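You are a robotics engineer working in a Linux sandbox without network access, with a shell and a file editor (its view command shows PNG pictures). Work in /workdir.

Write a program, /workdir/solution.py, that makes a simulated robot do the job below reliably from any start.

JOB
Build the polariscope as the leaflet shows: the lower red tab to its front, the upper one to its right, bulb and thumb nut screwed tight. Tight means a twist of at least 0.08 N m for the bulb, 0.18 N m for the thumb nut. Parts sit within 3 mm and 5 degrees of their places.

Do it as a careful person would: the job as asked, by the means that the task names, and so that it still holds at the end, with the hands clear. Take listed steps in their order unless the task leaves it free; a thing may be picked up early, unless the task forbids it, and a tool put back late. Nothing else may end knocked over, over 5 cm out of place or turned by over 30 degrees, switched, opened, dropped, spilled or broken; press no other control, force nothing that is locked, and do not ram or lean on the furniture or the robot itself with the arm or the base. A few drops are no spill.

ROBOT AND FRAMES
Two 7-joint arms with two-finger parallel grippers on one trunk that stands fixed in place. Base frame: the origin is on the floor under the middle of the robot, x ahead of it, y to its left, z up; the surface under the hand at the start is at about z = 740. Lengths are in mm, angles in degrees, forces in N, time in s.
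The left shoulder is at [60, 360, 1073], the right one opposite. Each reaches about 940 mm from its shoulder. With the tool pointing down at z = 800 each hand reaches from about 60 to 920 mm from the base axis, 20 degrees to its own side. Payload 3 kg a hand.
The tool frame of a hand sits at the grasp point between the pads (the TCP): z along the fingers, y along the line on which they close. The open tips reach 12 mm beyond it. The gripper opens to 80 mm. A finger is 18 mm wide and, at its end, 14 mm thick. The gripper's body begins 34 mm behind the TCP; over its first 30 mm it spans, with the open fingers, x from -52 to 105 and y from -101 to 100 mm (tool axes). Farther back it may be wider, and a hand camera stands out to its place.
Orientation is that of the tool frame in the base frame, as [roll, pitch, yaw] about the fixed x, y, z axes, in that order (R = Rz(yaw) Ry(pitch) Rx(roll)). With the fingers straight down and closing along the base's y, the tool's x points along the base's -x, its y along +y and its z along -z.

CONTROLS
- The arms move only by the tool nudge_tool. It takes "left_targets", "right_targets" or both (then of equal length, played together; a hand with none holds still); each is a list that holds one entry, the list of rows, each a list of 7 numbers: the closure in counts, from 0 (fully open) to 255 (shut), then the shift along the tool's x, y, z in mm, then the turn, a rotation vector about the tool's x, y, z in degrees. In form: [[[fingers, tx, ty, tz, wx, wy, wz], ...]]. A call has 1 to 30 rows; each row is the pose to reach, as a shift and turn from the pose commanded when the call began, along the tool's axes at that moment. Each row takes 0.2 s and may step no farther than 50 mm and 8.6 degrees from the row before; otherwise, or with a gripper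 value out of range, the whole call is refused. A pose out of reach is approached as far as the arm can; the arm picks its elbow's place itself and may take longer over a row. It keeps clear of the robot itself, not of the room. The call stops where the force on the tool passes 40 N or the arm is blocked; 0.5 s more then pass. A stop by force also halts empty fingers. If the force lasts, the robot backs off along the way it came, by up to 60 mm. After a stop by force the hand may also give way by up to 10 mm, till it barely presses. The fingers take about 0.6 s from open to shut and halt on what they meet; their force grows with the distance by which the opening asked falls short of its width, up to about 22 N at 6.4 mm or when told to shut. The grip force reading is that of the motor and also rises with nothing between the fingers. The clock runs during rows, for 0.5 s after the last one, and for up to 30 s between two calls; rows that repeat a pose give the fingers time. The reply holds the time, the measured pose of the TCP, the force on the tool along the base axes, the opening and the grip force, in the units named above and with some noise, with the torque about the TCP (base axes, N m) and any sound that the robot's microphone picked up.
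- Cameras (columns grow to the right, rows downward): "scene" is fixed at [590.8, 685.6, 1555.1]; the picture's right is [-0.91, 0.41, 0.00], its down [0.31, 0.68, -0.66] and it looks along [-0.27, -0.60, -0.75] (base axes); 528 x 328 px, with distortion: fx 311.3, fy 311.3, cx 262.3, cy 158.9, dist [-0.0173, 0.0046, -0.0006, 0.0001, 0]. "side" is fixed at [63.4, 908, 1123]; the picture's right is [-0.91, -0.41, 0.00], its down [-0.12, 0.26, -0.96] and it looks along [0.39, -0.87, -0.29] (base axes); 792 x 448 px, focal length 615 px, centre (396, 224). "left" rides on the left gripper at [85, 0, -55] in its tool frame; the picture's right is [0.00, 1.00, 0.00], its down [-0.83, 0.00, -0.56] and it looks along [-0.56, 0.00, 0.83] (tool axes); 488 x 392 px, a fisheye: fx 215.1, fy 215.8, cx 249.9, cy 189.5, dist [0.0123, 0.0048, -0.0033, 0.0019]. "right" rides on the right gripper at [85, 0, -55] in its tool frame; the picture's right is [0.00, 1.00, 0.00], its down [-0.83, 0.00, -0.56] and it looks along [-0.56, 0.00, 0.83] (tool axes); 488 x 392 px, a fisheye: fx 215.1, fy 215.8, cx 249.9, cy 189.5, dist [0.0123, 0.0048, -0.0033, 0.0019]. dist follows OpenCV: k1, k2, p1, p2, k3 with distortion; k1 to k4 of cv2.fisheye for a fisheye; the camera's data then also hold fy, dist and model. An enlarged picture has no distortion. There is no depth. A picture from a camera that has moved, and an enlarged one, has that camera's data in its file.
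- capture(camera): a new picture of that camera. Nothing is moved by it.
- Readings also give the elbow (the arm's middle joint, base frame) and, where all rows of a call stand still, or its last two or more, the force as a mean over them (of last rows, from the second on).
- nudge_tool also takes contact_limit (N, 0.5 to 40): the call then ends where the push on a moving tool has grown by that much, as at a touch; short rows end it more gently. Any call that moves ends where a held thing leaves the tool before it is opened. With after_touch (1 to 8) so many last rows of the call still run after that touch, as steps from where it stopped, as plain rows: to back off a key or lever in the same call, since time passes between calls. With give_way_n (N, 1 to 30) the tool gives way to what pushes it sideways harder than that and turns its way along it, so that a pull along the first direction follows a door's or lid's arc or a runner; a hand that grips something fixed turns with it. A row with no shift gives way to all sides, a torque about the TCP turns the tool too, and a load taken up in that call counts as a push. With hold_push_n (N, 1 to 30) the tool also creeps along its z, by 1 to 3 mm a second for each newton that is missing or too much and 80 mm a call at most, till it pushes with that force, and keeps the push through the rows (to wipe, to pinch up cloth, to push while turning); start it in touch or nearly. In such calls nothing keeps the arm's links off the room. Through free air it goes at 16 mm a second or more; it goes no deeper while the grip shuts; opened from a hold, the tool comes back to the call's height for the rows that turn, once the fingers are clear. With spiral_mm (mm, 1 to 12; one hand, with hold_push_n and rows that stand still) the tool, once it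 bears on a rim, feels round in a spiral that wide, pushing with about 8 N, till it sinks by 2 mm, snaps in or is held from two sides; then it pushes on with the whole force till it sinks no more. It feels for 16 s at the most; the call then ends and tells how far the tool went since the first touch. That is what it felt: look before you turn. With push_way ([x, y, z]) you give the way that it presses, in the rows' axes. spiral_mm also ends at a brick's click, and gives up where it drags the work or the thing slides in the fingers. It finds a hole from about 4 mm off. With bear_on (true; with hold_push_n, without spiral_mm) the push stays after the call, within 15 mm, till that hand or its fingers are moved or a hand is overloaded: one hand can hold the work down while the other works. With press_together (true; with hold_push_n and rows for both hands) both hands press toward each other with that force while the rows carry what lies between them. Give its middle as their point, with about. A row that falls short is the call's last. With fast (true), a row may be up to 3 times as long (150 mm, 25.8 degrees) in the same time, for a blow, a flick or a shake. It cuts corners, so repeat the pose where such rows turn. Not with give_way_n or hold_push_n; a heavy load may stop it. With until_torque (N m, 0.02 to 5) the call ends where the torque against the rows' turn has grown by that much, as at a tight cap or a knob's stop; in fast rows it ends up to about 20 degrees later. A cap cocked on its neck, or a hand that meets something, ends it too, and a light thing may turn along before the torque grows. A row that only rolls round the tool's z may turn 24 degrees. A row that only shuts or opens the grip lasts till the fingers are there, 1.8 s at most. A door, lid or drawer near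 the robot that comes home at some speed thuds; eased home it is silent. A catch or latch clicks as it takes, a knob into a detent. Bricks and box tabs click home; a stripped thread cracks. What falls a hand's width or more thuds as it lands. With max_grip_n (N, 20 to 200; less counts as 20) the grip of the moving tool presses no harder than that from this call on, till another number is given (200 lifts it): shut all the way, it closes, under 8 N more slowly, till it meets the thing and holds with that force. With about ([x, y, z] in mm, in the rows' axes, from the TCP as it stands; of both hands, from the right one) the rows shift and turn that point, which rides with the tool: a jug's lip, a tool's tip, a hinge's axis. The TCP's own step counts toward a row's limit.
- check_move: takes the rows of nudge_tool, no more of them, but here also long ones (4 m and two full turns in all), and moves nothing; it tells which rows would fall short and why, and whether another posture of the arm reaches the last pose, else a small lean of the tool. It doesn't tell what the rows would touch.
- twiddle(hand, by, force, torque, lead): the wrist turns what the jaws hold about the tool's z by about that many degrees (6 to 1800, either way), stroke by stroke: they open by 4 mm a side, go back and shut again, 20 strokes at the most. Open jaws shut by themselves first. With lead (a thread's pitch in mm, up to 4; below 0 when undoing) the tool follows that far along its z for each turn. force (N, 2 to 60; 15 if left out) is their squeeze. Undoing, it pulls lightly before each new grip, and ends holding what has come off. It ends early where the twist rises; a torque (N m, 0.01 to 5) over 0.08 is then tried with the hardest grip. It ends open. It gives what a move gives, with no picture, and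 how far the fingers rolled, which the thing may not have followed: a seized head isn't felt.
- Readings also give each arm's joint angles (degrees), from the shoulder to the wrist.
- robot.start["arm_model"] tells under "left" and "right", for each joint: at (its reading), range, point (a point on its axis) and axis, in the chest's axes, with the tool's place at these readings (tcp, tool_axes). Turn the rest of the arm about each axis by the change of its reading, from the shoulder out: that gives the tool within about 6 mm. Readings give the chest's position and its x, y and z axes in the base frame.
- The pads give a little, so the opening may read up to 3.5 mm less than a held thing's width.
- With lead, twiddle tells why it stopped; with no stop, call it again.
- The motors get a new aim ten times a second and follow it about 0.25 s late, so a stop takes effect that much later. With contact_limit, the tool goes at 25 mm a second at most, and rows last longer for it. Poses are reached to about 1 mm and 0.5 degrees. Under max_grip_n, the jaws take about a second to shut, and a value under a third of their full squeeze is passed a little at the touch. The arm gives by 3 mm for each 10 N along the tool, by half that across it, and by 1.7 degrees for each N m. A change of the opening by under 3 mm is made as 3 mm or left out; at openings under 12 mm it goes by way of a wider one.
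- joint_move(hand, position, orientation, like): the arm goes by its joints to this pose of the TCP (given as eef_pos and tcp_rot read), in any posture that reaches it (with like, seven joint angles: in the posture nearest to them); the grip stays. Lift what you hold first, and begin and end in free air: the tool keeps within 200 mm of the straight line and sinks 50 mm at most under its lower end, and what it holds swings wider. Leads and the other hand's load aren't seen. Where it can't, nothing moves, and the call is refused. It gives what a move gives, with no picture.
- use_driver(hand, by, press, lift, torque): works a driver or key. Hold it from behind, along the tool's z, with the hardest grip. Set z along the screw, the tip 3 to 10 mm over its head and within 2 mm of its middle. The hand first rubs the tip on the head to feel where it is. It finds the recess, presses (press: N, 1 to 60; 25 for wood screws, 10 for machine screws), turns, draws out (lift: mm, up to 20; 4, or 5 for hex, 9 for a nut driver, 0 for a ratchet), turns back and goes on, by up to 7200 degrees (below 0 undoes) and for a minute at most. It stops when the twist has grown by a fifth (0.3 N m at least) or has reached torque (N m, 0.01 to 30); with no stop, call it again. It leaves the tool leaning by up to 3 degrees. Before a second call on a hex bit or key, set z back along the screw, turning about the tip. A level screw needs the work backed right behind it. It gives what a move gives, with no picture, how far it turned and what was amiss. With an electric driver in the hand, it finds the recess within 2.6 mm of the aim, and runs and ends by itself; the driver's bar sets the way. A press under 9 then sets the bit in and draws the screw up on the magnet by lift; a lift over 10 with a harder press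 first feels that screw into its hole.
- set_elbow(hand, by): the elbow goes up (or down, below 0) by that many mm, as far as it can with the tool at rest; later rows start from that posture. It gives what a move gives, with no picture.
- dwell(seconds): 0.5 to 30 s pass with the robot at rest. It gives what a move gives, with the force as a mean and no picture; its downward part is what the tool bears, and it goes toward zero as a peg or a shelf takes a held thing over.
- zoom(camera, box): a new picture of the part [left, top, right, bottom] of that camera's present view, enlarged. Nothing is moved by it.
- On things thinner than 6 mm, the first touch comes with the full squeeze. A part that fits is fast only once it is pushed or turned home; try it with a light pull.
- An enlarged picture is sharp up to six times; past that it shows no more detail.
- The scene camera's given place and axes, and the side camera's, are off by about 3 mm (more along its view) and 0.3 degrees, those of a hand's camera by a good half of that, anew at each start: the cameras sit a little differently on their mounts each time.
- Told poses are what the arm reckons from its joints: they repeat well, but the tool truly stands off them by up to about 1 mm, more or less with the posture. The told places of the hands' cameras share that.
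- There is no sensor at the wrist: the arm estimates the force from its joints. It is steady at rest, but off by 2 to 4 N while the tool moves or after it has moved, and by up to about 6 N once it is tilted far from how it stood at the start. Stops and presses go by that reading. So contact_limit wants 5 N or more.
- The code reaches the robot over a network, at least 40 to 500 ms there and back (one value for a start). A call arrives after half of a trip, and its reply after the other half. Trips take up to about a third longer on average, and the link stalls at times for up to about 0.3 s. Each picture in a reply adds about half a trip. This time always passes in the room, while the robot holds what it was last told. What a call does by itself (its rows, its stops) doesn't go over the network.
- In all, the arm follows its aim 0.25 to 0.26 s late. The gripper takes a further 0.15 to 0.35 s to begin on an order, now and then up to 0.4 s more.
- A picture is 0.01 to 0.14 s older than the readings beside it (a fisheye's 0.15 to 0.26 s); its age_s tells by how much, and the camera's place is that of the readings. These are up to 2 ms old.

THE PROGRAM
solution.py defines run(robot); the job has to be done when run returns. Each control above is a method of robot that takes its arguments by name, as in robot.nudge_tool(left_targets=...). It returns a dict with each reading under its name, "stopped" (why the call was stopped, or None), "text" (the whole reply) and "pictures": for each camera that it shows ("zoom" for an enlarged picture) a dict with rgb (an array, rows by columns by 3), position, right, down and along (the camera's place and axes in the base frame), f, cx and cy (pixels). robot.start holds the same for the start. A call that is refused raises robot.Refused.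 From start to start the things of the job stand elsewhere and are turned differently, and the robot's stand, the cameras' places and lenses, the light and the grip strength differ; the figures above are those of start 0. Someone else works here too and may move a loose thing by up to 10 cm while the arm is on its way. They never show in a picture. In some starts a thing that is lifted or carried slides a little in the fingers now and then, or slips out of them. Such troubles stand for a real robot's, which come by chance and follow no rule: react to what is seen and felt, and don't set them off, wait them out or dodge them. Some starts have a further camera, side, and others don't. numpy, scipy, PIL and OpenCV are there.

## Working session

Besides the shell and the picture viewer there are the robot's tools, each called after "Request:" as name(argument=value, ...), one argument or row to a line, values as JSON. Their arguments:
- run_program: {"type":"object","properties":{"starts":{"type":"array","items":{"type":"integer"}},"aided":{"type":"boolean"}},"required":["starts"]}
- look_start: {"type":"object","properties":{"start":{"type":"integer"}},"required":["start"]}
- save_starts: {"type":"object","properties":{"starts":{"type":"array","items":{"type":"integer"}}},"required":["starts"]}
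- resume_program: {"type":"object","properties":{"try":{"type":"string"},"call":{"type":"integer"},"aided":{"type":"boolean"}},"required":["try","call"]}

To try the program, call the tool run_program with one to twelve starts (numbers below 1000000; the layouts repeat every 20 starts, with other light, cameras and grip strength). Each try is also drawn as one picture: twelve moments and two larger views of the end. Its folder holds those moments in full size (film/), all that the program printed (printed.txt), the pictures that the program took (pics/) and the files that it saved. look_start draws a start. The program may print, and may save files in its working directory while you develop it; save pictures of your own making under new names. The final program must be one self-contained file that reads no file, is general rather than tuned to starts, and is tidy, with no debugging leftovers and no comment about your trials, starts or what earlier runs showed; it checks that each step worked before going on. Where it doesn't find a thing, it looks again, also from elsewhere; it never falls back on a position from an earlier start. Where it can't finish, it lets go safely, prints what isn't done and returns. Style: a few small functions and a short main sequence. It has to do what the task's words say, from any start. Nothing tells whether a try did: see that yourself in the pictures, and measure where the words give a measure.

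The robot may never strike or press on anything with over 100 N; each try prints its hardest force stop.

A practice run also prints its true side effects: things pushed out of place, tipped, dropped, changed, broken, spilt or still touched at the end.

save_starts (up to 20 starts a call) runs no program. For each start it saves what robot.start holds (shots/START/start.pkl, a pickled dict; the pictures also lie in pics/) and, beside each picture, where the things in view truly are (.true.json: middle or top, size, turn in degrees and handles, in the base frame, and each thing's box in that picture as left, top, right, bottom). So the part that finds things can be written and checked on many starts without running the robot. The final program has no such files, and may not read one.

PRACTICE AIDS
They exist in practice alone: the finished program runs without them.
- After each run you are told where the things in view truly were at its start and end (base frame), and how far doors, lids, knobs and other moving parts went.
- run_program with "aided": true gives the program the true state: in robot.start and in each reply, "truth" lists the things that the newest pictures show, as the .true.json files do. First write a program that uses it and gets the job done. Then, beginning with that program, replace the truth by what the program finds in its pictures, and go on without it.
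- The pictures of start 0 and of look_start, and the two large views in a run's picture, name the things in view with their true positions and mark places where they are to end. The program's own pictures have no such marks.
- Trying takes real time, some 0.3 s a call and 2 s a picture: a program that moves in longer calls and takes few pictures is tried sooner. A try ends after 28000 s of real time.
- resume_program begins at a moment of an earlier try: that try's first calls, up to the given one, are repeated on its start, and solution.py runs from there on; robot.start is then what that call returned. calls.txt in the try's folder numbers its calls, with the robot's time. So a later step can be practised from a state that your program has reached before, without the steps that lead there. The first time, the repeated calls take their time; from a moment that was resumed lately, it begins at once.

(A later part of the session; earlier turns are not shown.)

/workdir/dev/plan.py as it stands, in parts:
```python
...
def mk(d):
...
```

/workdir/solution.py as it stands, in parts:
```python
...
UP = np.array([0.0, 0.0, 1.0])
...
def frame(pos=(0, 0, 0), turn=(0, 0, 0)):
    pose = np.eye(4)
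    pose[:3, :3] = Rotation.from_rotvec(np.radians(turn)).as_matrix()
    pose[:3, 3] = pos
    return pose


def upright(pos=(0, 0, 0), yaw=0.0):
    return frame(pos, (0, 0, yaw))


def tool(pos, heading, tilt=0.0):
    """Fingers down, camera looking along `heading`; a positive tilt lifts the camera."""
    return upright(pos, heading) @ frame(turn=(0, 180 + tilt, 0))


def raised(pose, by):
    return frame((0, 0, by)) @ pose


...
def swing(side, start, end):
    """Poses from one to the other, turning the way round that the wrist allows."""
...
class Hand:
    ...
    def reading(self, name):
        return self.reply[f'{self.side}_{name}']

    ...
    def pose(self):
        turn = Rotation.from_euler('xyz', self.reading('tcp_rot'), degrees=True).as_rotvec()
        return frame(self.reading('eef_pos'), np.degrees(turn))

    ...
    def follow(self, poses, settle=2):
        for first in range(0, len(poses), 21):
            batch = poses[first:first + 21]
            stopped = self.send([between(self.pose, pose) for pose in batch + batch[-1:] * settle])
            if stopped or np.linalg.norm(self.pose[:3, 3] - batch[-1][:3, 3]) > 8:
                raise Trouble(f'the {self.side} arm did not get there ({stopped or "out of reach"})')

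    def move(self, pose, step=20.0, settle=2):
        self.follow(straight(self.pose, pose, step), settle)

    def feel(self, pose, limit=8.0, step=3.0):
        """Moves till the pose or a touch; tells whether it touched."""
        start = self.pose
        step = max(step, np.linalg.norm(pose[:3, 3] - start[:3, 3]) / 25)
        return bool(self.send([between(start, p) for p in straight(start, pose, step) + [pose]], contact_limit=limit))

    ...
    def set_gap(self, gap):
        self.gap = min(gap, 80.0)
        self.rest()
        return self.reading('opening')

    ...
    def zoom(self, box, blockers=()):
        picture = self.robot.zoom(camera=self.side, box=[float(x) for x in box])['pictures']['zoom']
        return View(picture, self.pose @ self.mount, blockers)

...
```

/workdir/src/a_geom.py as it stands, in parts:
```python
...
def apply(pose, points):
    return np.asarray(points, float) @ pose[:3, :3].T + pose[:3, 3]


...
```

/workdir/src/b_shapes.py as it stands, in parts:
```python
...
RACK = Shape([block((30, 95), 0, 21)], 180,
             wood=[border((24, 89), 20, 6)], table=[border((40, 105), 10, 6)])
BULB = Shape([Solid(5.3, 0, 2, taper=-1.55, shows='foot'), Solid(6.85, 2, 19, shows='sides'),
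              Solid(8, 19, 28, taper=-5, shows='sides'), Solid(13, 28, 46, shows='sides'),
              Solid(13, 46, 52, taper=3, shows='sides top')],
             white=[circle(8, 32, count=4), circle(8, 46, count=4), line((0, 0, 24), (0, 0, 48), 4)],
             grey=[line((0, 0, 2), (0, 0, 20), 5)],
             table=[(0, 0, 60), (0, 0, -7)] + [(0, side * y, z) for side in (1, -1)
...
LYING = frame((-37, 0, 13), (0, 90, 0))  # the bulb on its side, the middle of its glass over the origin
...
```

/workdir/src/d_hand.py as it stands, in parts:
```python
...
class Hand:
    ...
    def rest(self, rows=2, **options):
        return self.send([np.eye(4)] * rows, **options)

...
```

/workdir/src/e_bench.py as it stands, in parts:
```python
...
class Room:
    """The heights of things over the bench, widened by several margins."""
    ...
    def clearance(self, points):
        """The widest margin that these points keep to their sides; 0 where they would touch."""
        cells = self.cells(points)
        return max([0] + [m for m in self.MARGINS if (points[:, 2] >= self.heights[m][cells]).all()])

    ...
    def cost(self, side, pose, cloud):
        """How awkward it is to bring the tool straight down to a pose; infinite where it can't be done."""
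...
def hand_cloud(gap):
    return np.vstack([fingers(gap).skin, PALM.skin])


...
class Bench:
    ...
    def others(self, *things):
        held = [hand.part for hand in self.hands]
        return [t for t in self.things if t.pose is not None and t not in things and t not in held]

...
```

View /workdir/pics/a.png

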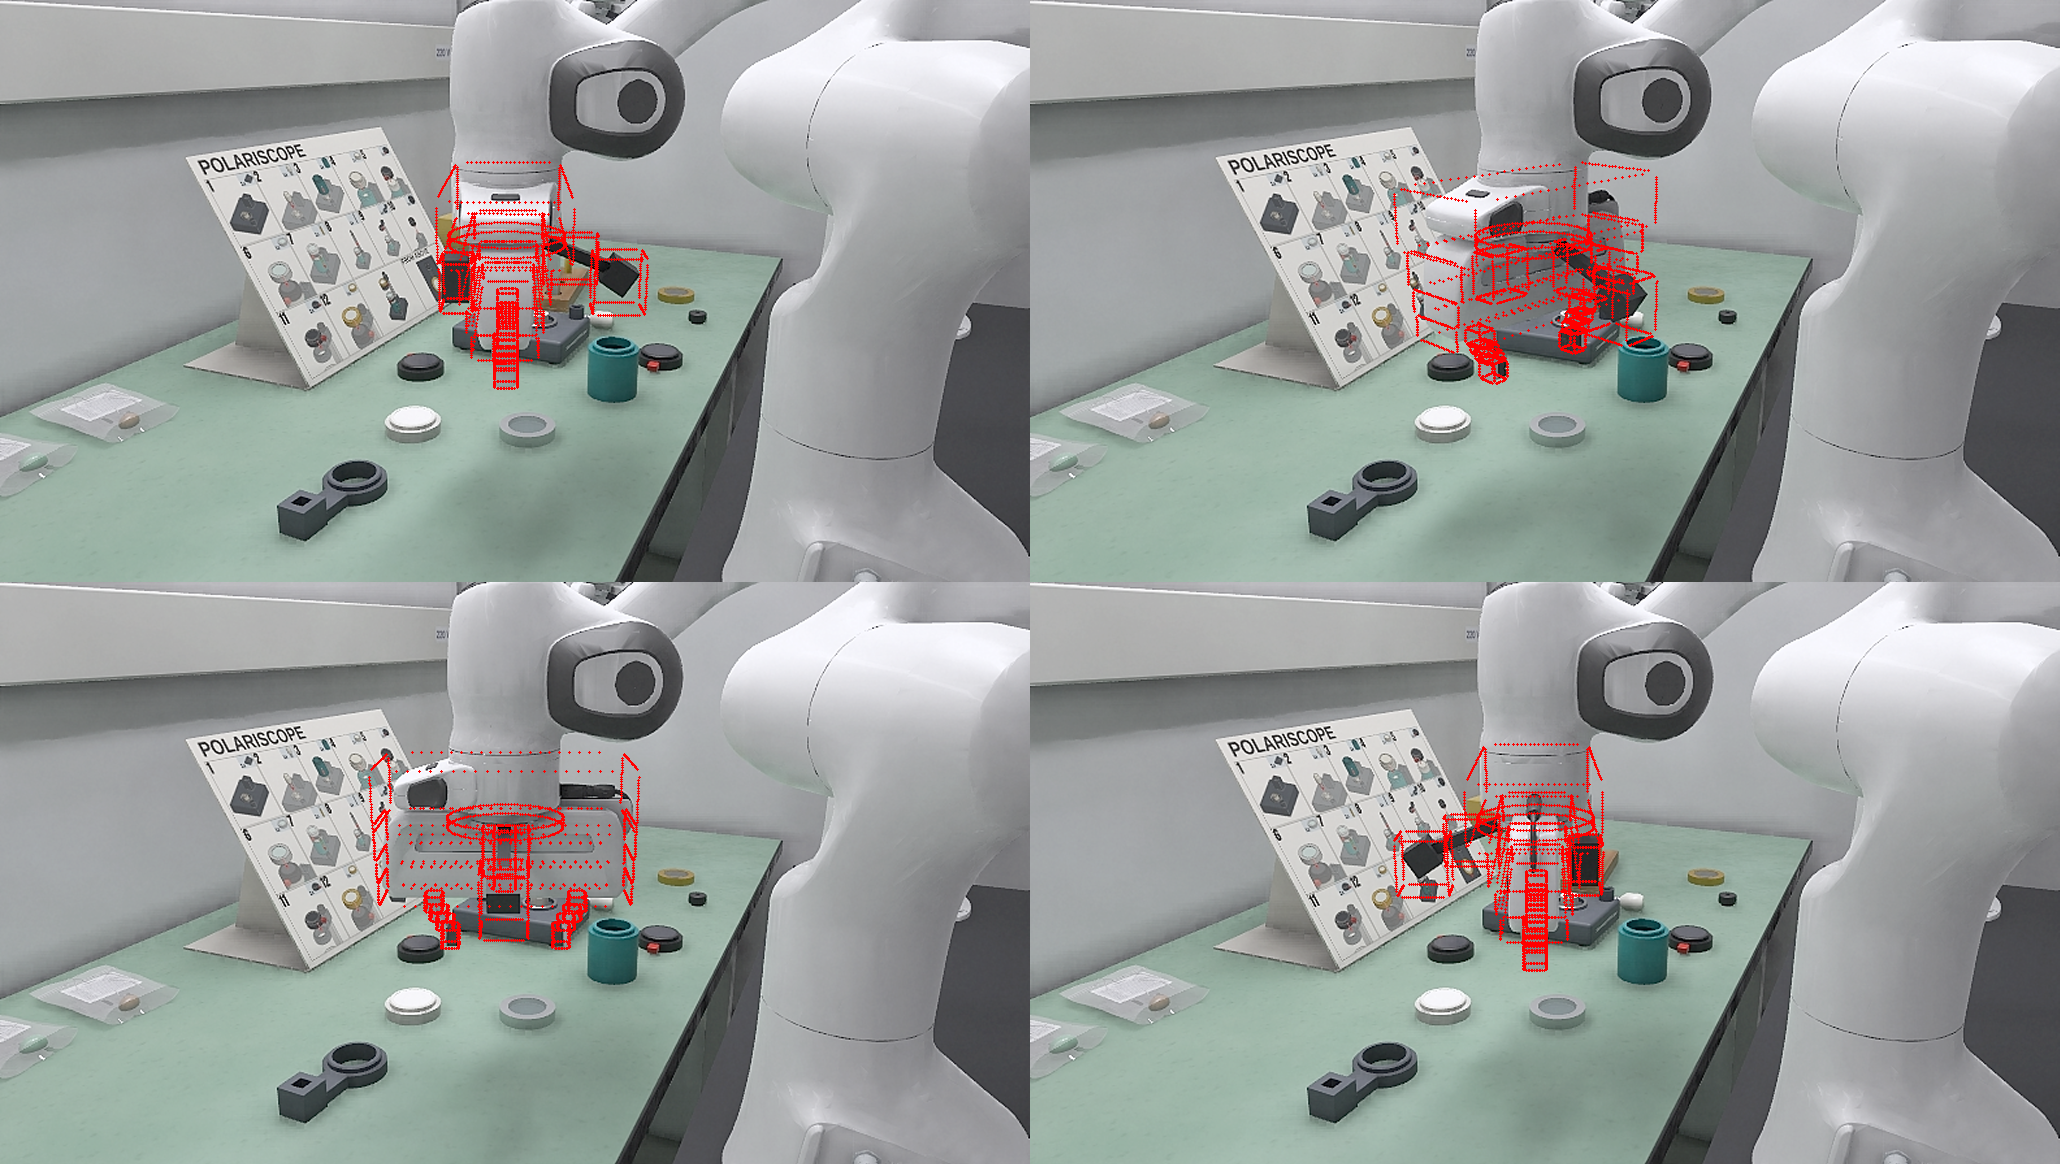

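```bash
cd /workdir; cat src/[a-e]_*.py > solution.py; cat >> solution.py <<'E'

def run(robot):
    np.set_printoptions(precision=1, suppress=True)
    def tr(name):
        r = robot.zoom(camera='scene', box=[0, 0, 528, 328])
        print('  ', [(t['name'], t['centre'], t['yaw'], t['tilt']) for t in r['truth'] if t['name'] in name])
    h = Hand(robot, 'right')
    T = {t['name']: t for t in robot.start['truth']}
    b = np.array(T['bulb']['centre']); k = T['parts rack']; print(b, k)
    base = np.array(T['polariscope base']['centre']) - (25, 0, 0)
    h.gap = 41
    g = tool((b[0], b[1], 786), k['yaw'] + 180, -20)
    h.follow(swing('right', h.pose, raised(g, 230))); h.move(raised(g, 30), 30); h.feel(g); print(h.set_gap(0))
    h.move(raised(g, 30), 6); h.move(raised(g, 230), 30)
    p = tool((base[0], base[1], 823.4), 120, -20)
    h.follow(swing('right', h.pose, raised(p, 190))); h.move(raised(p, 15), 30); h.move(raised(p, 8)); print(h.feel(raised(p, -3), step=2), h.pose[:3, 3])
    h.set_gap(41); h.move(raised(h.pose, 150), 20); robot.dwell(seconds=3); tr(['bulb'])
    h.set_gap(0)
    c = np.array(k['centre']); d = upright(yaw=k['yaw'])[:3, 1]
    s = tool(c * (1, 1, 0) - 55 * d + 757 * UP, k['yaw'] + 180, -10); print(d)
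    h.follow(swing('right', h.pose, raised(s, 230))); h.move(raised(s, 40), 30); h.feel(s)
    print(h.feel(frame(25 * d) @ s, 12), (h.pose[:3, 3] - s[:3, 3]) @ d, h.reading('wrist_force'))
    h.move(s); h.move(raised(s, 230), 30); tr(['parts rack', 'bulb'])
E
```

```text
(no output)
```

Request:
run_program(
  starts=[17],
  aided=true,
)

```text
start 17: the program ran to its end; ended at 48 s after 22 calls; force stops 0; side effects: none; picture: runs/017_start17/film.png
truly, at the start (base frame, mm): lamp housing middle [601.0, 116.0, 771.0], turned -150.0 degrees; diffuser ring middle [471.0, 131.0, 749.0], turned 154.0 degrees; polarising filter middle [365.0, 186.0, 749.0], turned -174.0 degrees; stage ring middle [630.0, 237.0, 746.0], turned -88.0 degrees; conoscope rod middle [559.0, -300.0, 779.0], turned -82.0 degrees; square column middle [541.0, -176.0, 833.0], turned -82.0 degrees; filter arm middle [491.0, 273.0, 753.0], turned 122.0 degrees; polarising filter middle [379.0, -189.0, 749.0], turned 17.0 degrees; magnifier ring middle [374.0, -444.0, 746.0], turned -5.0 degrees; bulb middle [550.0, -241.0, 772.0], turned -82.0 degrees; thumb nut middle [470.0, -412.0, 748.0], turned -37.0 degrees; parts rack middle [550.0, -241.0, 750.0], turned -82.0 degrees; polariscope base middle [520.0, -30.0, 775.0], turned -90.0 degrees; leaflet middle [812.0, -4.0, 873.0], turned -95.0 degrees
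truly, at the end (base frame, mm): lamp housing middle [601.0, 116.0, 771.0], turned -150.0 degrees; diffuser ring middle [471.0, 131.0, 749.0], turned 154.0 degrees; polarising filter middle [365.0, 186.0, 749.0], turned -174.0 degrees; stage ring middle [630.0, 237.0, 746.0], turned -88.0 degrees; conoscope rod middle [577.0, -295.0, 779.0], turned -76.0 degrees; square column middle [548.0, -173.0, 833.0], turned -76.0 degrees; filter arm middle [491.0, 273.0, 753.0], turned 122.0 degrees; polarising filter middle [379.0, -189.0, 749.0], turned 17.0 degrees; magnifier ring middle [374.0, -444.0, 746.0], turned -5.0 degrees; bulb middle [495.0, -31.0, 809.0], turned -59.0 degrees; thumb nut middle [470.0, -412.0, 748.0], turned -37.0 degrees; parts rack middle [563.0, -236.0, 750.0], turned -76.0 degrees; polariscope base middle [520.0, -30.0, 775.0], turned -90.0 degrees; leaflet middle [812.0, -4.0, 873.0], turned -95.0 degrees
[ 550. -241.  772.] {'name': 'parts rack', 'centre': [550.0, -241.0, 750.0], 'size': [190.0, 60.0, 21.0], 'yaw': -82.0, 'tilt': 0, 'foot_top_z': [740.0, 761.0]}
25.0
True [495.  -30.6 824.1]
   [('bulb', [495.0, -31.0, 809.0], -59.0, 0)]
[1.  0.1 0. ]
False 24.792540410498784 [-2.1, -1.4, -0.3]
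   [('bulb', [495.0, -31.0, 809.0], -59.0, 0), ('parts rack', [563.0, -236.0, 750.0], -76.0, 0)]
```

```bash
cd /workdir; cat $(ls -d runs/* | tail -1)/printed.txt
```

```text
[ 550. -241.  772.] {'name': 'parts rack', 'centre': [550.0, -241.0, 750.0], 'size': [190.0, 60.0, 21.0], 'yaw': -82.0, 'tilt': 0, 'foot_top_z': [740.0, 761.0]}
25.0
True [495.  -30.6 824.1]
   [('bulb', [495.0, -31.0, 809.0], -59.0, 0)]
[1.  0.1 0. ]
False 24.792540410498784 [-2.1, -1.4, -0.3]
   [('bulb', [495.0, -31.0, 809.0], -59.0, 0), ('parts rack', [563.0, -236.0, 750.0], -76.0, 0)]
```

```bash
cd /workdir; cat > dev/plan8.py <<'E'
from plan import *
def span(shape, grip):
    local = apply(np.linalg.inv(grip), shape.skin)
    return 2 * np.abs(local[(np.abs(local[:, 0]) < 9) & (np.abs(local[:, 2] - 2.5) < 7.5), 1]).max()
G=[]
for x,hs in ((-29,(0,180)),(2,(0,180,-30,30,150,210)),(-11,(90,-90))):
    for h in hs:
        for t in (0,-15,15,30):
            g=np.linalg.inv(LYING)@tool((x,0,18),h,t); G.append((g,hand_cloud(span(BULB,g)+13),(x,h,t)))
print([(n,round(span(BULB,g))) for g,c,n in G if n[2]==0])
def best(room,pose): return min((room.cost(k,pose@g,c),k[0],n,room.clearance(apply(pose@g,c))) for g,c,n in G for k in ('left','right'))
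for i in (5,10,14,19,11,18,16,0,1,2,8,15):
    d=RUNS[i]; b,parts=mk(d); p=parts[0]
    room=Room(b.others(p))
    direct=min((room.cost(k,p.pose@g,c),k[0],n) for g,c,n in G if n[:2]==(-29,0) and n[2]<=0 for k in ('left','right'))
    r=best(room,p.pose); print(i,'direct %.1f'%direct[0],direct[1:],'any %.1f'%r[0],r[1:])
    if r[0]<4: continue
    load=[b.rack,parts[5],parts[6]]; start=[t.pose for t in load]; rest=Room(b.others(*load)); rr=Room(b.others(b.rack))
    c=hand_cloud(76)
    RG=[tool((0,y,17),h,t) for y in (-85,-30,-15,0,15,30,85) for h in (90,-90) for t in (0,-15,15,30)]
    print('   rack grips',sorted((round(rr.cost(k,b.rack.pose@g,c),1),k[0],int(g[1,3]),int(np.degrees(np.arcsin(g[2,0])))) for g in RG for k in ('left','right'))[:3])
    for a in range(0,360,45):
        m=frame(40*upright(yaw=a)[:3,0])
        free=rest.clearance(apply(raised(m@start[0],1),RACK.skin))
        if not free: continue
        for t,s in zip(load,start): t.pose=m@s
        r=best(Room(b.others(p)),p.pose); print('     ',a,'free',free,'%.1f'%r[0],r[1:])
E
python3 dev/plan8.py | sed 's/np.float64//g'
```

```text
[((-29, 0, 0), 14), ((-29, 180, 0), 14), ((2, 0, 0), 26), ((2, 180, 0), 26), ((2, -30, 0), 34), ((2, 30, 0), 34), ((2, 150, 0), 34), ((2, 210, 0), 34), ((-11, 90, 0), 52), ((-11, -90, 0), 52)]
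5 direct inf ('l', (-29, 0, -15)) any inf ('l', (-29, 0, -15), 0)
   rack grips [(2.0, 'r', -15, 0), ((3.0), 'r', -85, 30), ((8.3), 'r', -85, 15)]
      0 free 14 inf ('l', (-29, 0, -15), 0)
      135 free 22 8.3 ('r', (-29, 180, 30), 2)
      180 free 22 8.3 ('r', (-29, 180, 30), 2)
      225 free 22 1.1 ('r', (2, -30, 0), 14)
      270 free 22 1.1 ('r', (2, -30, 0), 14)
      315 free 22 2.3 ('r', (-29, 0, 15), 8)
10 direct inf ('l', (-29, 0, -15)) any inf ('l', (-29, 0, -15), 0)
   rack grips [((2.0), 'r', -15, 0), ((3.7), 'r', -85, 30), ((8.7), 'r', -85, 15)]
      0 free 8 2.2 ('r', (-11, 90, 15), 8)
      180 free 8 8.0 ('l', (2, 30, 0), 2)
      225 free 22 4.0 ('r', (2, 30, 0), 4)
      270 free 22 inf ('l', (-29, 0, -15), 0)
      315 free 22 1.1 ('r', (-11, 90, 0), 14)
14 direct inf ('l', (-29, 0, -15)) any inf ('l', (-29, 0, -15), 0)
   rack grips [(2.0, 'r', -15, 0), ((3.3), 'r', -85, 30), ((8.3), 'r', -85, 15)]
      180 free 8 8.0 ('r', (2, 0, 15), 2)
      225 free 2 8.0 ('r', (2, 0, 15), 2)
19 direct inf ('l', (-29, 0, -15)) any inf ('l', (-29, 0, -15), 0)
   rack grips [(4.0, 'r', -15, 0), ((4.6), 'r', -85, 30), (inf, 'l', -85, -15)]
      90 free 22 inf ('l', (-29, 0, -15), 0)
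      270 free 14 inf ('l', (-29, 0, -15), 0)
11 direct inf ('l', (-29, 0, -15)) any 0.9 ('r', (-11, -90, 15), 22)
18 direct inf ('l', (-29, 0, -15)) any 1.1 ('l', (-29, 0, 15), 14)
16 direct 2.0 ('r', (-29, 0, 0)) any 2.0 ('r', (-29, 0, 0), 8)
0 direct inf ('l', (-29, 0, -15)) any 1.1 ('l', (-11, 90, 0), 14)
1 direct inf ('l', (-29, 0, -15)) any 0.7 ('l', (2, 150, 15), 22)
2 direct 4.0 ('l', (-29, 0, -15)) any 0.7 ('l', (-11, 90, 0), 22)
8 direct 8.0 ('l', (-29, 0, 0)) any 1.2 ('l', (2, 0, -15), 14)
15 direct inf ('l', (-29, 0, -15)) any 2.1 ('r', (-11, 90, 15), 8)
```

```bash
cd /workdir; wc -l src/*.py; cat src/a_geom.py src/b_shapes.py
```

```text
   71 src/a_geom.py
  185 src/b_shapes.py
  204 src/c_vision.py
  154 src/d_hand.py
  168 src/e_bench.py
  258 src/f_job.py
 1040 total
"""Builds the polariscope from its loose parts, by the two hand cameras and by touch.

Lengths are in mm and angles in degrees. A pose is a 4 x 4 matrix in the robot's base frame;
a part's own frame has its origin under the middle of its foot.
"""
import cv2
import numpy as np
from scipy.spatial import Delaunay
from scipy.spatial.transform import Rotation

TABLE = 740.0
UP = np.array([0.0, 0.0, 1.0])


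class Trouble(Exception):
    """A step did not work; the text says what was seen or felt."""


class Lost(Trouble):
    """A thing is no longer where it was thought to be."""


# ---------------------------------------------------------------- geometry

def frame(pos=(0, 0, 0), turn=(0, 0, 0)):
    pose = np.eye(4)
    pose[:3, :3] = Rotation.from_rotvec(np.radians(turn)).as_matrix()
    pose[:3, 3] = pos
    return pose


def upright(pos=(0, 0, 0), yaw=0.0):
    return frame(pos, (0, 0, yaw))


def tool(pos, heading, tilt=0.0):
    """Fingers down, camera looking along `heading`; a positive tilt lifts the camera."""
    return upright(pos, heading) @ frame(turn=(0, 180 + tilt, 0))


def raised(pose, by):
    return frame((0, 0, by)) @ pose


def apply(pose, points):
    return np.asarray(points, float) @ pose[:3, :3].T + pose[:3, 3]


def between(a, b):
    """Pose b as seen from pose a."""
    return np.linalg.inv(a) @ b


def turn_of(pose):
    return np.degrees(Rotation.from_matrix(pose[:3, :3]).as_rotvec())


def bearing(v):
    return np.degrees(np.arctan2(v[1], v[0]))


def angle(a, b):
    return np.degrees(np.arccos(np.clip(unit(a) @ unit(b), -1, 1)))


def wrap(degrees):
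    return (degrees + 180) % 360 - 180


def unit(v):
    return v / (np.linalg.norm(v, axis=-1, keepdims=True) + 1e-12)


# ---------------------------------------------------------------- shapes

def circle(radius, z, at=(0, 0), count=16):
    a = np.linspace(0, 2 * np.pi, count, endpoint=False)
    return np.c_[at[0] + radius * np.cos(a), at[1] + radius * np.sin(a), np.full(count, z)]


def line(a, b, count=8):
    return np.linspace(a, b, 2 * count + 1)[1::2]


def lattice(*axes):
    return np.stack(np.meshgrid(*axes, indexing='ij'), -1).reshape(-1, len(axes))


def straight_edge(a, b):
    """Points along an edge, each with the edge's direction."""
    way = np.subtract(b, a, dtype=float)
    points = line(a + 0.08 * way, b - 0.08 * way, int(np.clip(np.linalg.norm(way) / 1.5, 3, 20)))
    return np.c_[points, np.tile(unit(way), (len(points), 1))]


class Solid:
    """A round or square upright body. `half` is its half width at the foot and `taper` how much
    less that is at the top. `shows` names the edges that a picture can be matched with, and `lines`
    are the half widths of further outlines on its top."""

    def __init__(self, half, z0, z1, at=(0, 0), taper=0.0, lines=(), square=False, shows='foot sides top'):
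        self.half, self.at = np.ones(2) * half, np.array(at, float)
        self.z0, self.z1, self.taper = z0, z1, taper
        self.lines, self.square, self.shows = lines, square, shows

    def contains(self, points, margin=-0.25):
        z = points[..., 2]
        half = self.half - (self.taper * (z - self.z0) / (self.z1 - self.z0))[..., None] + margin
        off = np.abs(points[..., :2] - self.at)
        within = (off < half).all(-1) if self.square else np.hypot(off[..., 0], off[..., 1]) < half[..., 0]
        return within & (z > self.z0 - margin) & (z < self.z1 + margin)

    def corners(self, half, z):
        return np.c_[self.at + np.array([(1, 1), (-1, 1), (-1, -1), (1, -1)]) * half, np.full(4, z)]

    def outline(self, half, z):
        if self.square:
            corners = self.corners(half, z)
            return np.vstack([straight_edge(corners[i - 1], corners[i]) for i in range(4)])
        points = circle(np.max(half), z, self.at, int(24 + 2 * np.max(half)))
        return np.c_[points, unit(np.cross(UP, points - [*self.at, z]))]

    def edges(self, eye):
        """The edges that could show from `eye`, the two sides of a round body among them."""
        top = self.half - self.taper
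        if self.square:
            sides = zip(self.corners(self.half, self.z0), self.corners(top, self.z1))
        else:
            to_eye = eye[:2] - self.at
            radius = self.half[0] - self.taper * (eye[2] - self.z0) / (self.z1 - self.z0)
            swing = np.arccos(np.clip(radius / (np.linalg.norm(to_eye) + 1e-9), -1, 1))
            ways = [np.array([np.cos(a), np.sin(a)]) for a in np.radians(bearing(to_eye)) + np.array([swing, -swing])]
            sides = [(np.r_[self.at + self.half * w, self.z0], np.r_[self.at + top * w, self.z1]) for w in ways]
        found = [straight_edge(a, b) for a, b in sides if 'sides' in self.shows]
        found += [self.outline(self.half, self.z0)] * ('foot' in self.shows)
        found += [self.outline(top, self.z1)] * ('top' in self.shows)
        return found + [self.outline(half, self.z1) for half in self.lines]

    def skin(self, step):
        """Points that cover the surface."""
        found = []
        heights = np.linspace(self.z0, self.z1, int((self.z1 - self.z0) / step) + 2)
        for z in heights:
            half = self.half - self.taper * (z - self.z0) / (self.z1 - self.z0)
            flat = lattice(*[np.linspace(-h, h, int(2 * h / step) + 2) for h in half])
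            reach = (np.abs(flat) / half).max(1, keepdims=True)
            if not self.square:
                flat = unit(flat) * reach * half
            if self.z0 < z < self.z1:
                flat = flat[reach[:, 0] > 0.999]
            found.append(np.c_[flat + self.at, np.full(len(flat), z)])
        return np.vstack(found)


def block(half, z0, z1, **more):
    return Solid(half, z0, z1, square=True, **more)


class Shape:
    """Solids, and marks: points by the colour that they show from above. The shape looks the
    same every `period` degrees about its axis; 0 stands for a round one."""

    def __init__(self, solids, period=0, step=2.0, **marks):
        self.solids, self.period = solids, period
        self.marks = {colour: np.vstack(points) for colour, points in marks.items()}
        self.skin = np.vstack([solid.skin(step) for solid in solids])

    def edges(self, eye):
        return np.vstack([edge for solid in self.solids for edge in solid.edges(eye)])

    def contains(self, points):
        return np.any([solid.contains(points) for solid in self.solids], 0)


def ring(height=12.0, at=(0, 0)):
    """A ring with the spigot that centres the next one."""
    return [Solid(29, 0, height, at), Solid(24.4, height, height + 4.3, at),
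            Solid(24.4, height + 4.3, height + 5.5, at, taper=1.2, lines=[20], shows='top')]


def border(half, z, count=5):
    corners = block(half, z, z + 1).corners(half, z)
    return np.vstack([line(corners[i - 1], corners[i], count) for i in range(4)])


LAMP_AXIS, ROD_HOLDER, COLUMN_SOCKET = (-25, 0), (-62, -43), (45, 0)
FLAT_RING = [Solid(29, 0, 12, lines=[20])]

BASE = Shape([block((78, 58), 0, 34, shows=''),
              Solid(24.4, 34, 38.3, LAMP_AXIS),
              Solid(24.4, 38.3, 39.5, LAMP_AXIS, taper=1.15, lines=[19.85], shows='top'),
              Solid(12.1, 39.5, 48, LAMP_AXIS, lines=[8.6]), Solid(10.5, 34, 50, ROD_HOLDER, lines=[7.5]),
              block(16, 34, 70, at=COLUMN_SOCKET, lines=[10.4])], 360,
             dark=[border((70, 50), 30), circle(16, 36, LAMP_AXIS, 6)], table=[border((92, 72), 17)],
             pale=[circle(21.5, 39.5, LAMP_AXIS, 10), circle(10.3, 48, LAMP_AXIS, 8)])
RACK = Shape([block((30, 95), 0, 21)], 180,
             wood=[border((24, 89), 20, 6)], table=[border((40, 105), 10, 6)])
BULB = Shape([Solid(5.3, 0, 2, taper=-1.55, shows='foot'), Solid(6.85, 2, 19, shows='sides'),
              Solid(8, 19, 28, taper=-5, shows='sides'), Solid(13, 28, 46, shows='sides'),
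              Solid(13, 46, 52, taper=3, shows='sides top')],
             white=[circle(8, 32, count=4), circle(8, 46, count=4), line((0, 0, 24), (0, 0, 48), 4)],
             grey=[line((0, 0, 2), (0, 0, 20), 5)],
             table=[(0, 0, 60), (0, 0, -7)] + [(0, side * y, z) for side in (1, -1)
                                               for y, z in ((11, -2), (14, 6), (14, 14), (19, 28), (19, 40), (17, 52))])
HOUSING = Shape(ring(56), teal=[circle(26, 56), circle(22, 61)], table=[circle(37, 58)])
DIFFUSER = Shape(ring(), pale=[circle(25, 12), circle(12, 17, count=12)], table=[circle(37, 8)])
FILTER = Shape(ring() + [block((6.5, 6), 2, 10, at=(35.5, 0))], 360,
               dark=[circle(25, 12)], red=[circle(2.5, 10, (36, 0), 8)], table=[circle(37, 8)[2:-1]])
STAGE = Shape(FLAT_RING, pale=[circle(24.5, 12)], glass=[circle(14, 10, count=12)], table=[circle(36, 6)])
MAGNIFIER = Shape(FLAT_RING, yellow=[circle(24.5, 12)], table=[circle(36, 6)])
ROD = Shape([Solid(6, 0, 46), Solid(2.5, 46, 52, shows=''), Solid(7, 52, 66, shows='')],
            yellow=[line((0, 0, 18), (0, 0, 42))])
COLUMN = Shape([block(9, 0, 142), block(6, 142, 166), block(6, 166, 167, taper=1, shows='top'),
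                Solid(3, 167, 172.5, shows='sides'),
                Solid(3, 172.5, 174, taper=1, shows='top')], 90,
               grey=[border(7.5, 142, 1), border(4.5, 167, 1)])
ARM = Shape([block(14, 0, 26, lines=[6.25]), block((14.5, 12), 0, 12, at=(-28.5, 0))] + ring(at=(-70, 0)), 360,
            dark=[circle(24.5, 12, (-70, 0), 12), border(9, 22, 2), line((-15, 0, 12), (-42, 0, 12), 4)],
            table=[circle(6, 8, (-70, 0), 6), circle(37, 8, (-70, 0))[2:-1], circle(28, 13, count=8)[[0, 1, 2, 6, 7]],
                   [(-30, 21, 6), (-30, -21, 6)]])
NUT = Shape([Solid(13, 0, 16, lines=[3])], dark=[circle(8, 12, count=8)], table=[circle(21, 8, count=12)])
LEAFLET = Shape([block((2, 212), 7 * k, 7 * k + 7, at=(4 * k - 95, 0), shows='') for k in range(39)], 360, 4.0,
                pale=[line((-92, -205, 8), (-92, 205, 8), 14), line((-92, 205, 8), (-50, 205, 82), 5),
                      line((-92, -205, 8), (-50, -205, 82), 5)],
                table=[line((-108, -205, 0), (-108, 205, 0), 10), line((-100, 222, 0), (-85, 222, 0), 4),
                       line((-100, -222, 0), (-85, -222, 0), 4)])
LYING = frame((-37, 0, 13), (0, 90, 0))  # the bulb on its side, the middle of its glass over the origin


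class Pads:
    """The outlines of the black finger pads, in the tool frame."""

    def __init__(self, opening):
        corners = [((9, 1, 10), (9, 9, 10)), ((9, 9.3, -5), (9, 9.3, 10)),
                   ((-9, 1, -4.67), (-9, 8, -4.67)), ((9, 8.1, -5), (-9, 8.28, -4.67))]
        ends = [(np.array(pair) + (0, opening / 2, 0)) * (1, side, 1) for pair in corners for side in (1, -1)]
        self.outlines = np.vstack([straight_edge(*pair) for pair in ends])
        self.skin = self.outlines[:, :3]

    def edges(self, eye):
        return self.outlines

    def contains(self, points):
        return np.zeros(points.shape[:-1], bool)


def fingers(opening):
    """Tips and splayed shanks, in the tool frame."""
    steps = [(-5, 12, 7), (-13, -5, 11), (-21, -13, 16), (-34, -21, 20)]
    return Shape([block((9, 7), z0, z1, at=(0, side * (opening / 2 + middle)))
                  for z0, z1, middle in steps for side in (1, -1)], step=3.0)


PALM = Shape([block((24, 102), -50, -31), block((27, 102), -70, -50), block((32, 102), -100, -70),
              block((13, 20), -80, -39, at=(-41, 0)), block((21, 17), -84, -37, at=(92, 0)),
              block((22, 8), -100, -60, at=(52, 0)), Solid(47, -100, -92), block((47, 100), -145, -97)], step=6.0)
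```

```bash
cd /workdir; cat src/c_vision.py
```

```text
# ---------------------------------------------------------------- seeing

def unblocked(eye, points, blockers):
    """Which of the points show from `eye` past these shapes, each given with its pose."""
    rays = points[:, None] + unit(eye - points)[:, None] * np.geomspace(0.6, 140, 56)[:, None]
    seen = np.ones(len(points), bool)
    for shape, pose in blockers:
        seen[seen] = ~shape.contains(apply(np.linalg.inv(pose), rays[seen])).any(1)
    return seen


class View:
    """A picture without distortion, the pose of its camera and what may block the sight."""

    def __init__(self, picture, camera, blockers=()):
        self.rgb, self.camera, self.blockers = picture['rgb'], camera, list(blockers)
        self.focal, self.centre = picture['f'], np.array([picture['cx'], picture['cy']])
        self.size = np.array(self.rgb.shape[1::-1])
        self.tones = cv2.GaussianBlur(16 * np.sqrt(self.rgb.astype(np.float32) + 8), (0, 0), 0.8)
        dx, dy = (cv2.Sobel(self.tones, -1, *order) / 8 for order in ((1, 0), (0, 1)))
        xx, xy, yy = (dx * dx).sum(-1), (dx * dy).sum(-1), (dy * dy).sum(-1)
        self.grain = cv2.GaussianBlur(np.dstack([xx - yy, 2 * xy]) / (xx + yy + 16)[..., None], (0, 0), 1.2)

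    def project(self, points):
        local = (points - self.camera[:3, 3]) @ self.camera[:3, :3]
        return self.centre + self.focal * local[..., :2] / np.maximum(local[..., 2:], 1)

    def shows(self, pixels, border=4):
        return ((pixels > border) & (pixels < self.size - 1 - border)).all(-1)

    def pick(self, image, points):
        """The values of an image of this view at these points; 0 outside the picture."""
        pixels = self.project(points)
        cells = np.clip(np.rint(pixels), 0, self.size - 1).astype(np.int32)
        values = image[cells[..., 1], cells[..., 0]]
        values[~self.shows(pixels, 0)] = 0
        return values

    def visible_edges(self, shape, pose):
        """Those edge points of the shape that show, and their normals in the picture."""
        edges = shape.edges(between(pose, self.camera)[:3, 3])
        points = apply(pose, edges[:, :3])
        pixels = self.project(points)
        normals = unit(self.project(apply(pose, edges[:, :3] + 0.1 * edges[:, 3:])) - pixels)[:, ::-1] * (1, -1)
        seen = self.shows(pixels) & unblocked(self.camera[:3, 3], points, [(shape, pose)] + self.blockers)
        return edges[seen, :3], normals[seen]

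    def nearest_edges(self, pixels, normals, reach):
        """How far along each normal the picture has an edge, and how strong that is."""
        steps = np.arange(-reach - 1, reach + 1.01, 0.5)
        across = pixels[:, None] + steps[:, None] * normals[:, None]
        sideways = (normals[:, ::-1] * (1, -1))[:, None]
        profile = np.mean([cv2.remap(self.tones, (across + k * sideways).astype(np.float32), None, cv2.INTER_LINEAR,
                                     borderMode=cv2.BORDER_REPLICATE) for k in (-2, -1, 0, 1, 2)], 0)
        slope = np.linalg.norm(profile[:, 2:] - profile[:, :-2], axis=-1)
        before, here, after = slope[:, :-2], slope[:, 1:-1], slope[:, 2:]
        merit = np.minimum(here, 20) * np.exp(-1.4 * (steps[2:-2] / reach) ** 2) * (here >= np.maximum(before, after))
        best = np.arange(len(pixels)), merit.argmax(1)
        shift = 0.25 * (before - after)[best] / np.minimum((before - 2 * here + after)[best], -1e-6)
        return steps[2:-2][best[1]] + np.clip(shift, -0.25, 0.25), here[best] * (merit[best] > 0)


def displaced(pivot, changes):
    """Motions by each change (a shift and a turn) in the frame of `pivot`."""
    motions = np.tile(np.eye(4), (len(changes), 1, 1))
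    motions[:, :3, :3] = Rotation.from_rotvec(np.radians(changes[:, 3:])).as_matrix()
    motions[:, :3, 3] = changes[:, :3]
    return pivot @ motions @ np.linalg.inv(pivot)


def placed(poses, points):
    return points @ poses[:, :3, :3].transpose(0, 2, 1) + poses[:, None, :3, 3]


def likely_changes(views, shape, pose, pivot, spread, count=3):
    """Of many random changes to the pose, a few distinct ones that lay its edges along the pictures'."""
    edges = [view.visible_edges(shape, pose) for view in views]
    draws = np.random.default_rng(0).normal(size=(2500, 6)) * np.linspace(0, 1.5, 2500)[:, None] ** 0.5
    poses = displaced(pivot, draws * spread) @ pose
    merit = np.zeros(len(draws))
    for view, (points, normals) in zip(views, edges):
        points, normals = points[::2], normals[::2]
        doubled = np.c_[normals[:, 0] ** 2 - normals[:, 1] ** 2, 2 * normals[:, 0] * normals[:, 1]]
        merit += (view.pick(view.grain, placed(poses, points)) * doubled).sum((1, 2))
    probes = views[0].project(placed(poses, shape.skin[::len(shape.skin) // 12 + 1]))
    chosen = []
    for _ in range(count):
        best = merit.argmax()
        chosen.append(draws[best] * spread)
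        merit[np.linalg.norm(probes - probes[best], axis=-1).mean(1) < 3] = -np.inf
    return chosen


def refine(views, shape, pose, pivot, spread, change):
    """Least squares on the edges. Gives the change to the pose and the share of edges found."""
    support = 0.0
    for reach in (5, 4, 3, 2, 2):
        poses = displaced(pivot, change + np.vstack([np.zeros(6), 0.01 * np.eye(6)])) @ pose
        if reach in (5, 3):
            edges = [view.visible_edges(shape, poses[0]) for view in views]
        rows = []
        for view, (points, normals) in zip(views, edges):
            if len(points):
                pixels = view.project(placed(poses, points))
                slopes = 100 * ((pixels[1:] - pixels[0]) * normals).sum(-1).T
                rows.append(np.c_[slopes, np.transpose(view.nearest_edges(pixels[0], normals, reach))])
        if sum(map(len, rows)) < 20:
            return change, 0.0
        rows = np.vstack(rows)
        slopes, gaps, strength = rows[:, :6], rows[:, 6], rows[:, 7]
        step = np.zeros(6)
        for _ in range(4):
            miss = gaps - slopes @ step
            weight = (strength > 2.5) * np.minimum(strength, 15) / 15 / (1 + (miss / (0.25 * reach)) ** 2)
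            step = np.linalg.solve(slopes.T @ (slopes * weight[:, None]) + np.diag(PRIOR / spread ** 2),
                                   slopes.T @ (weight * gaps) - PRIOR * change / spread ** 2)
        change = change + step
        support = np.mean(np.clip((strength - 1.5) / 3, 0, 1) * np.exp(-0.5 * ((gaps - slopes @ step) / 0.8) ** 2))
    return change, support


PRIOR = 2.0


def fit(views, shape, pose, spread, pivot=None):
    """The pose near `pose` at which the shape's edges match the pictures, and how well they do.
    `spread` is the doubt in shift and turn along the axes of `pivot`."""
    pivot = frame(pose[:3, 3]) if pivot is None else pivot
    spread = np.maximum(spread, 0.01)
    tries = [refine(views, shape, pose, pivot, spread, change)
             for change in likely_changes(views, shape, pose, pivot, spread)]
    change, support = max(tries, key=lambda t: t[1] - 0.002 * np.sum((t[0] / spread) ** 2))
    return displaced(pivot, change[None])[0] @ pose, support


COLOURS = {  # least and most brightness, redness and blueness, as log ratios to the table's
    'table': ((-0.8, -0.08, -0.06), (0.35, 0.10, 0.07)), 'dark': ((-3.0, 0.05, 0.05), (-0.05, 0.26, 0.25)),
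    'pale': ((-0.2, 0.10, 0.02), (1.0, 0.27, 0.22)), 'glass': ((-0.6, -0.02, 0.045), (0.3, 0.13, 0.20)),
    'red': ((-2.0, 0.45, -0.15), (0.5, 3.0, 0.25)), 'teal': ((-1.5, -2.0, 0.03), (0.4, -0.08, 0.30)),
    'wood': ((-0.9, 0.24, -0.30), (0.3, 0.60, 0.0)), 'yellow': ((-1.0, 0.12, -3.0), (1.0, 0.55, -0.2)),
    'grey': ((-3.0, 0.07, 0.03), (1.0, 0.27, 0.25)), 'white': ((-0.15, 0.13, 0.02), (1.0, 0.27, 0.16))}


def colour_maps(rgb):
    """For each colour, where the picture has it. The green table serves as the white card."""
    image = cv2.GaussianBlur(rgb.astype(np.float32), (0, 0), 0.7) + 10
    red, green, blue = image.transpose(2, 0, 1)
    table = (green > 1.08 * red) & (green > 1.04 * blue) & (red > 0.65 * green)
    red, green, blue = np.log(image / np.median(image[table], 0)).transpose(2, 0, 1)
    tint = np.dstack([green, red - green, blue - green])
    return {name: cv2.GaussianBlur(cv2.inRange(tint, *limits).astype(np.float32) / 255, (0, 0), 1.0)
            for name, limits in COLOURS.items()}


def likeness(view, shape, poses):
    """For each pose, how well the shape's marks show their colours."""
    rating = view.shows(view.project(poses[:, :3, 3])).astype(float)
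    for colour, points in shape.marks.items():
        live = rating > 0.15
        rating[live] *= view.pick(view.colours[colour], placed(poses[live], points)).mean(1)
        rating[~live] = 0
    return rating ** (1 / len(shape.marks))


def stances(spots):
    """Upright poses from rows of x, y, z and yaw."""
    return displaced(np.eye(4), np.c_[spots[:, :3], np.zeros((len(spots), 2)), spots[:, 3]])


def covered_spots(views):
    """The points of the table top that something hides from one of the views."""
    spots = lattice(np.arange(180, 1000, 6.0), np.arange(-750, 750, 6.0), [TABLE])
    bare = np.array([view.pick(view.colours['table'], spots + 5 * UP) > 0.6 for view in views])
    shown = np.array([view.shows(view.project(spots)) for view in views])
    hull = Delaunay(spots[bare.any(0), :2][::7])
    return spots[(shown & ~bare).any(0) & (hull.find_simplex(spots[:, :2]) >= 0)]


def sightings(views, shape, spots, lie, count=5):
    """Where on these spots the shape may be, lying as `lie` says: a few poses, each with a rating up to 2."""
    def rate(rows):
        poses = stances(rows) @ lie
        return np.array([likeness(view, shape, poses) for view in views])

    period = shape.period if lie[2, 2] > 0.9 else 360
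    yaws = np.arange(0, period or 1, 20.0)
    rows = np.c_[np.repeat(spots, len(yaws), 0), np.tile(yaws, len(spots))]
    merit = rate(rows).max(0)
    around = lattice([-4, -2, 0, 2, 4], [-4, -2, 0, 2, 4], [0], np.arange(-12, 13, 3) if period else [0])
    found = []
    for _ in range(count):
        best = rows[merit.argmax()]
        merit[np.linalg.norm(rows[:, :2] - best[:2], axis=1) < 15] = -1
        for _ in range(3):
            rating = rate(best + around)
            best = best + around[(rating.max(0) + 0.2 * rating.mean(0)).argmax()]
        rating = rate(best[None])[:, 0]
        pose, support = stances(best[None])[0] @ lie, 0.6
        if shape is not LEAFLET:
            pose, support = fit([views[rating.argmax()]], shape, pose, (2, 2, 0, 0, 0, 4 * bool(period)), frame(best[:3]))
        found.append((pose, rating.max() + support))
    return found
```

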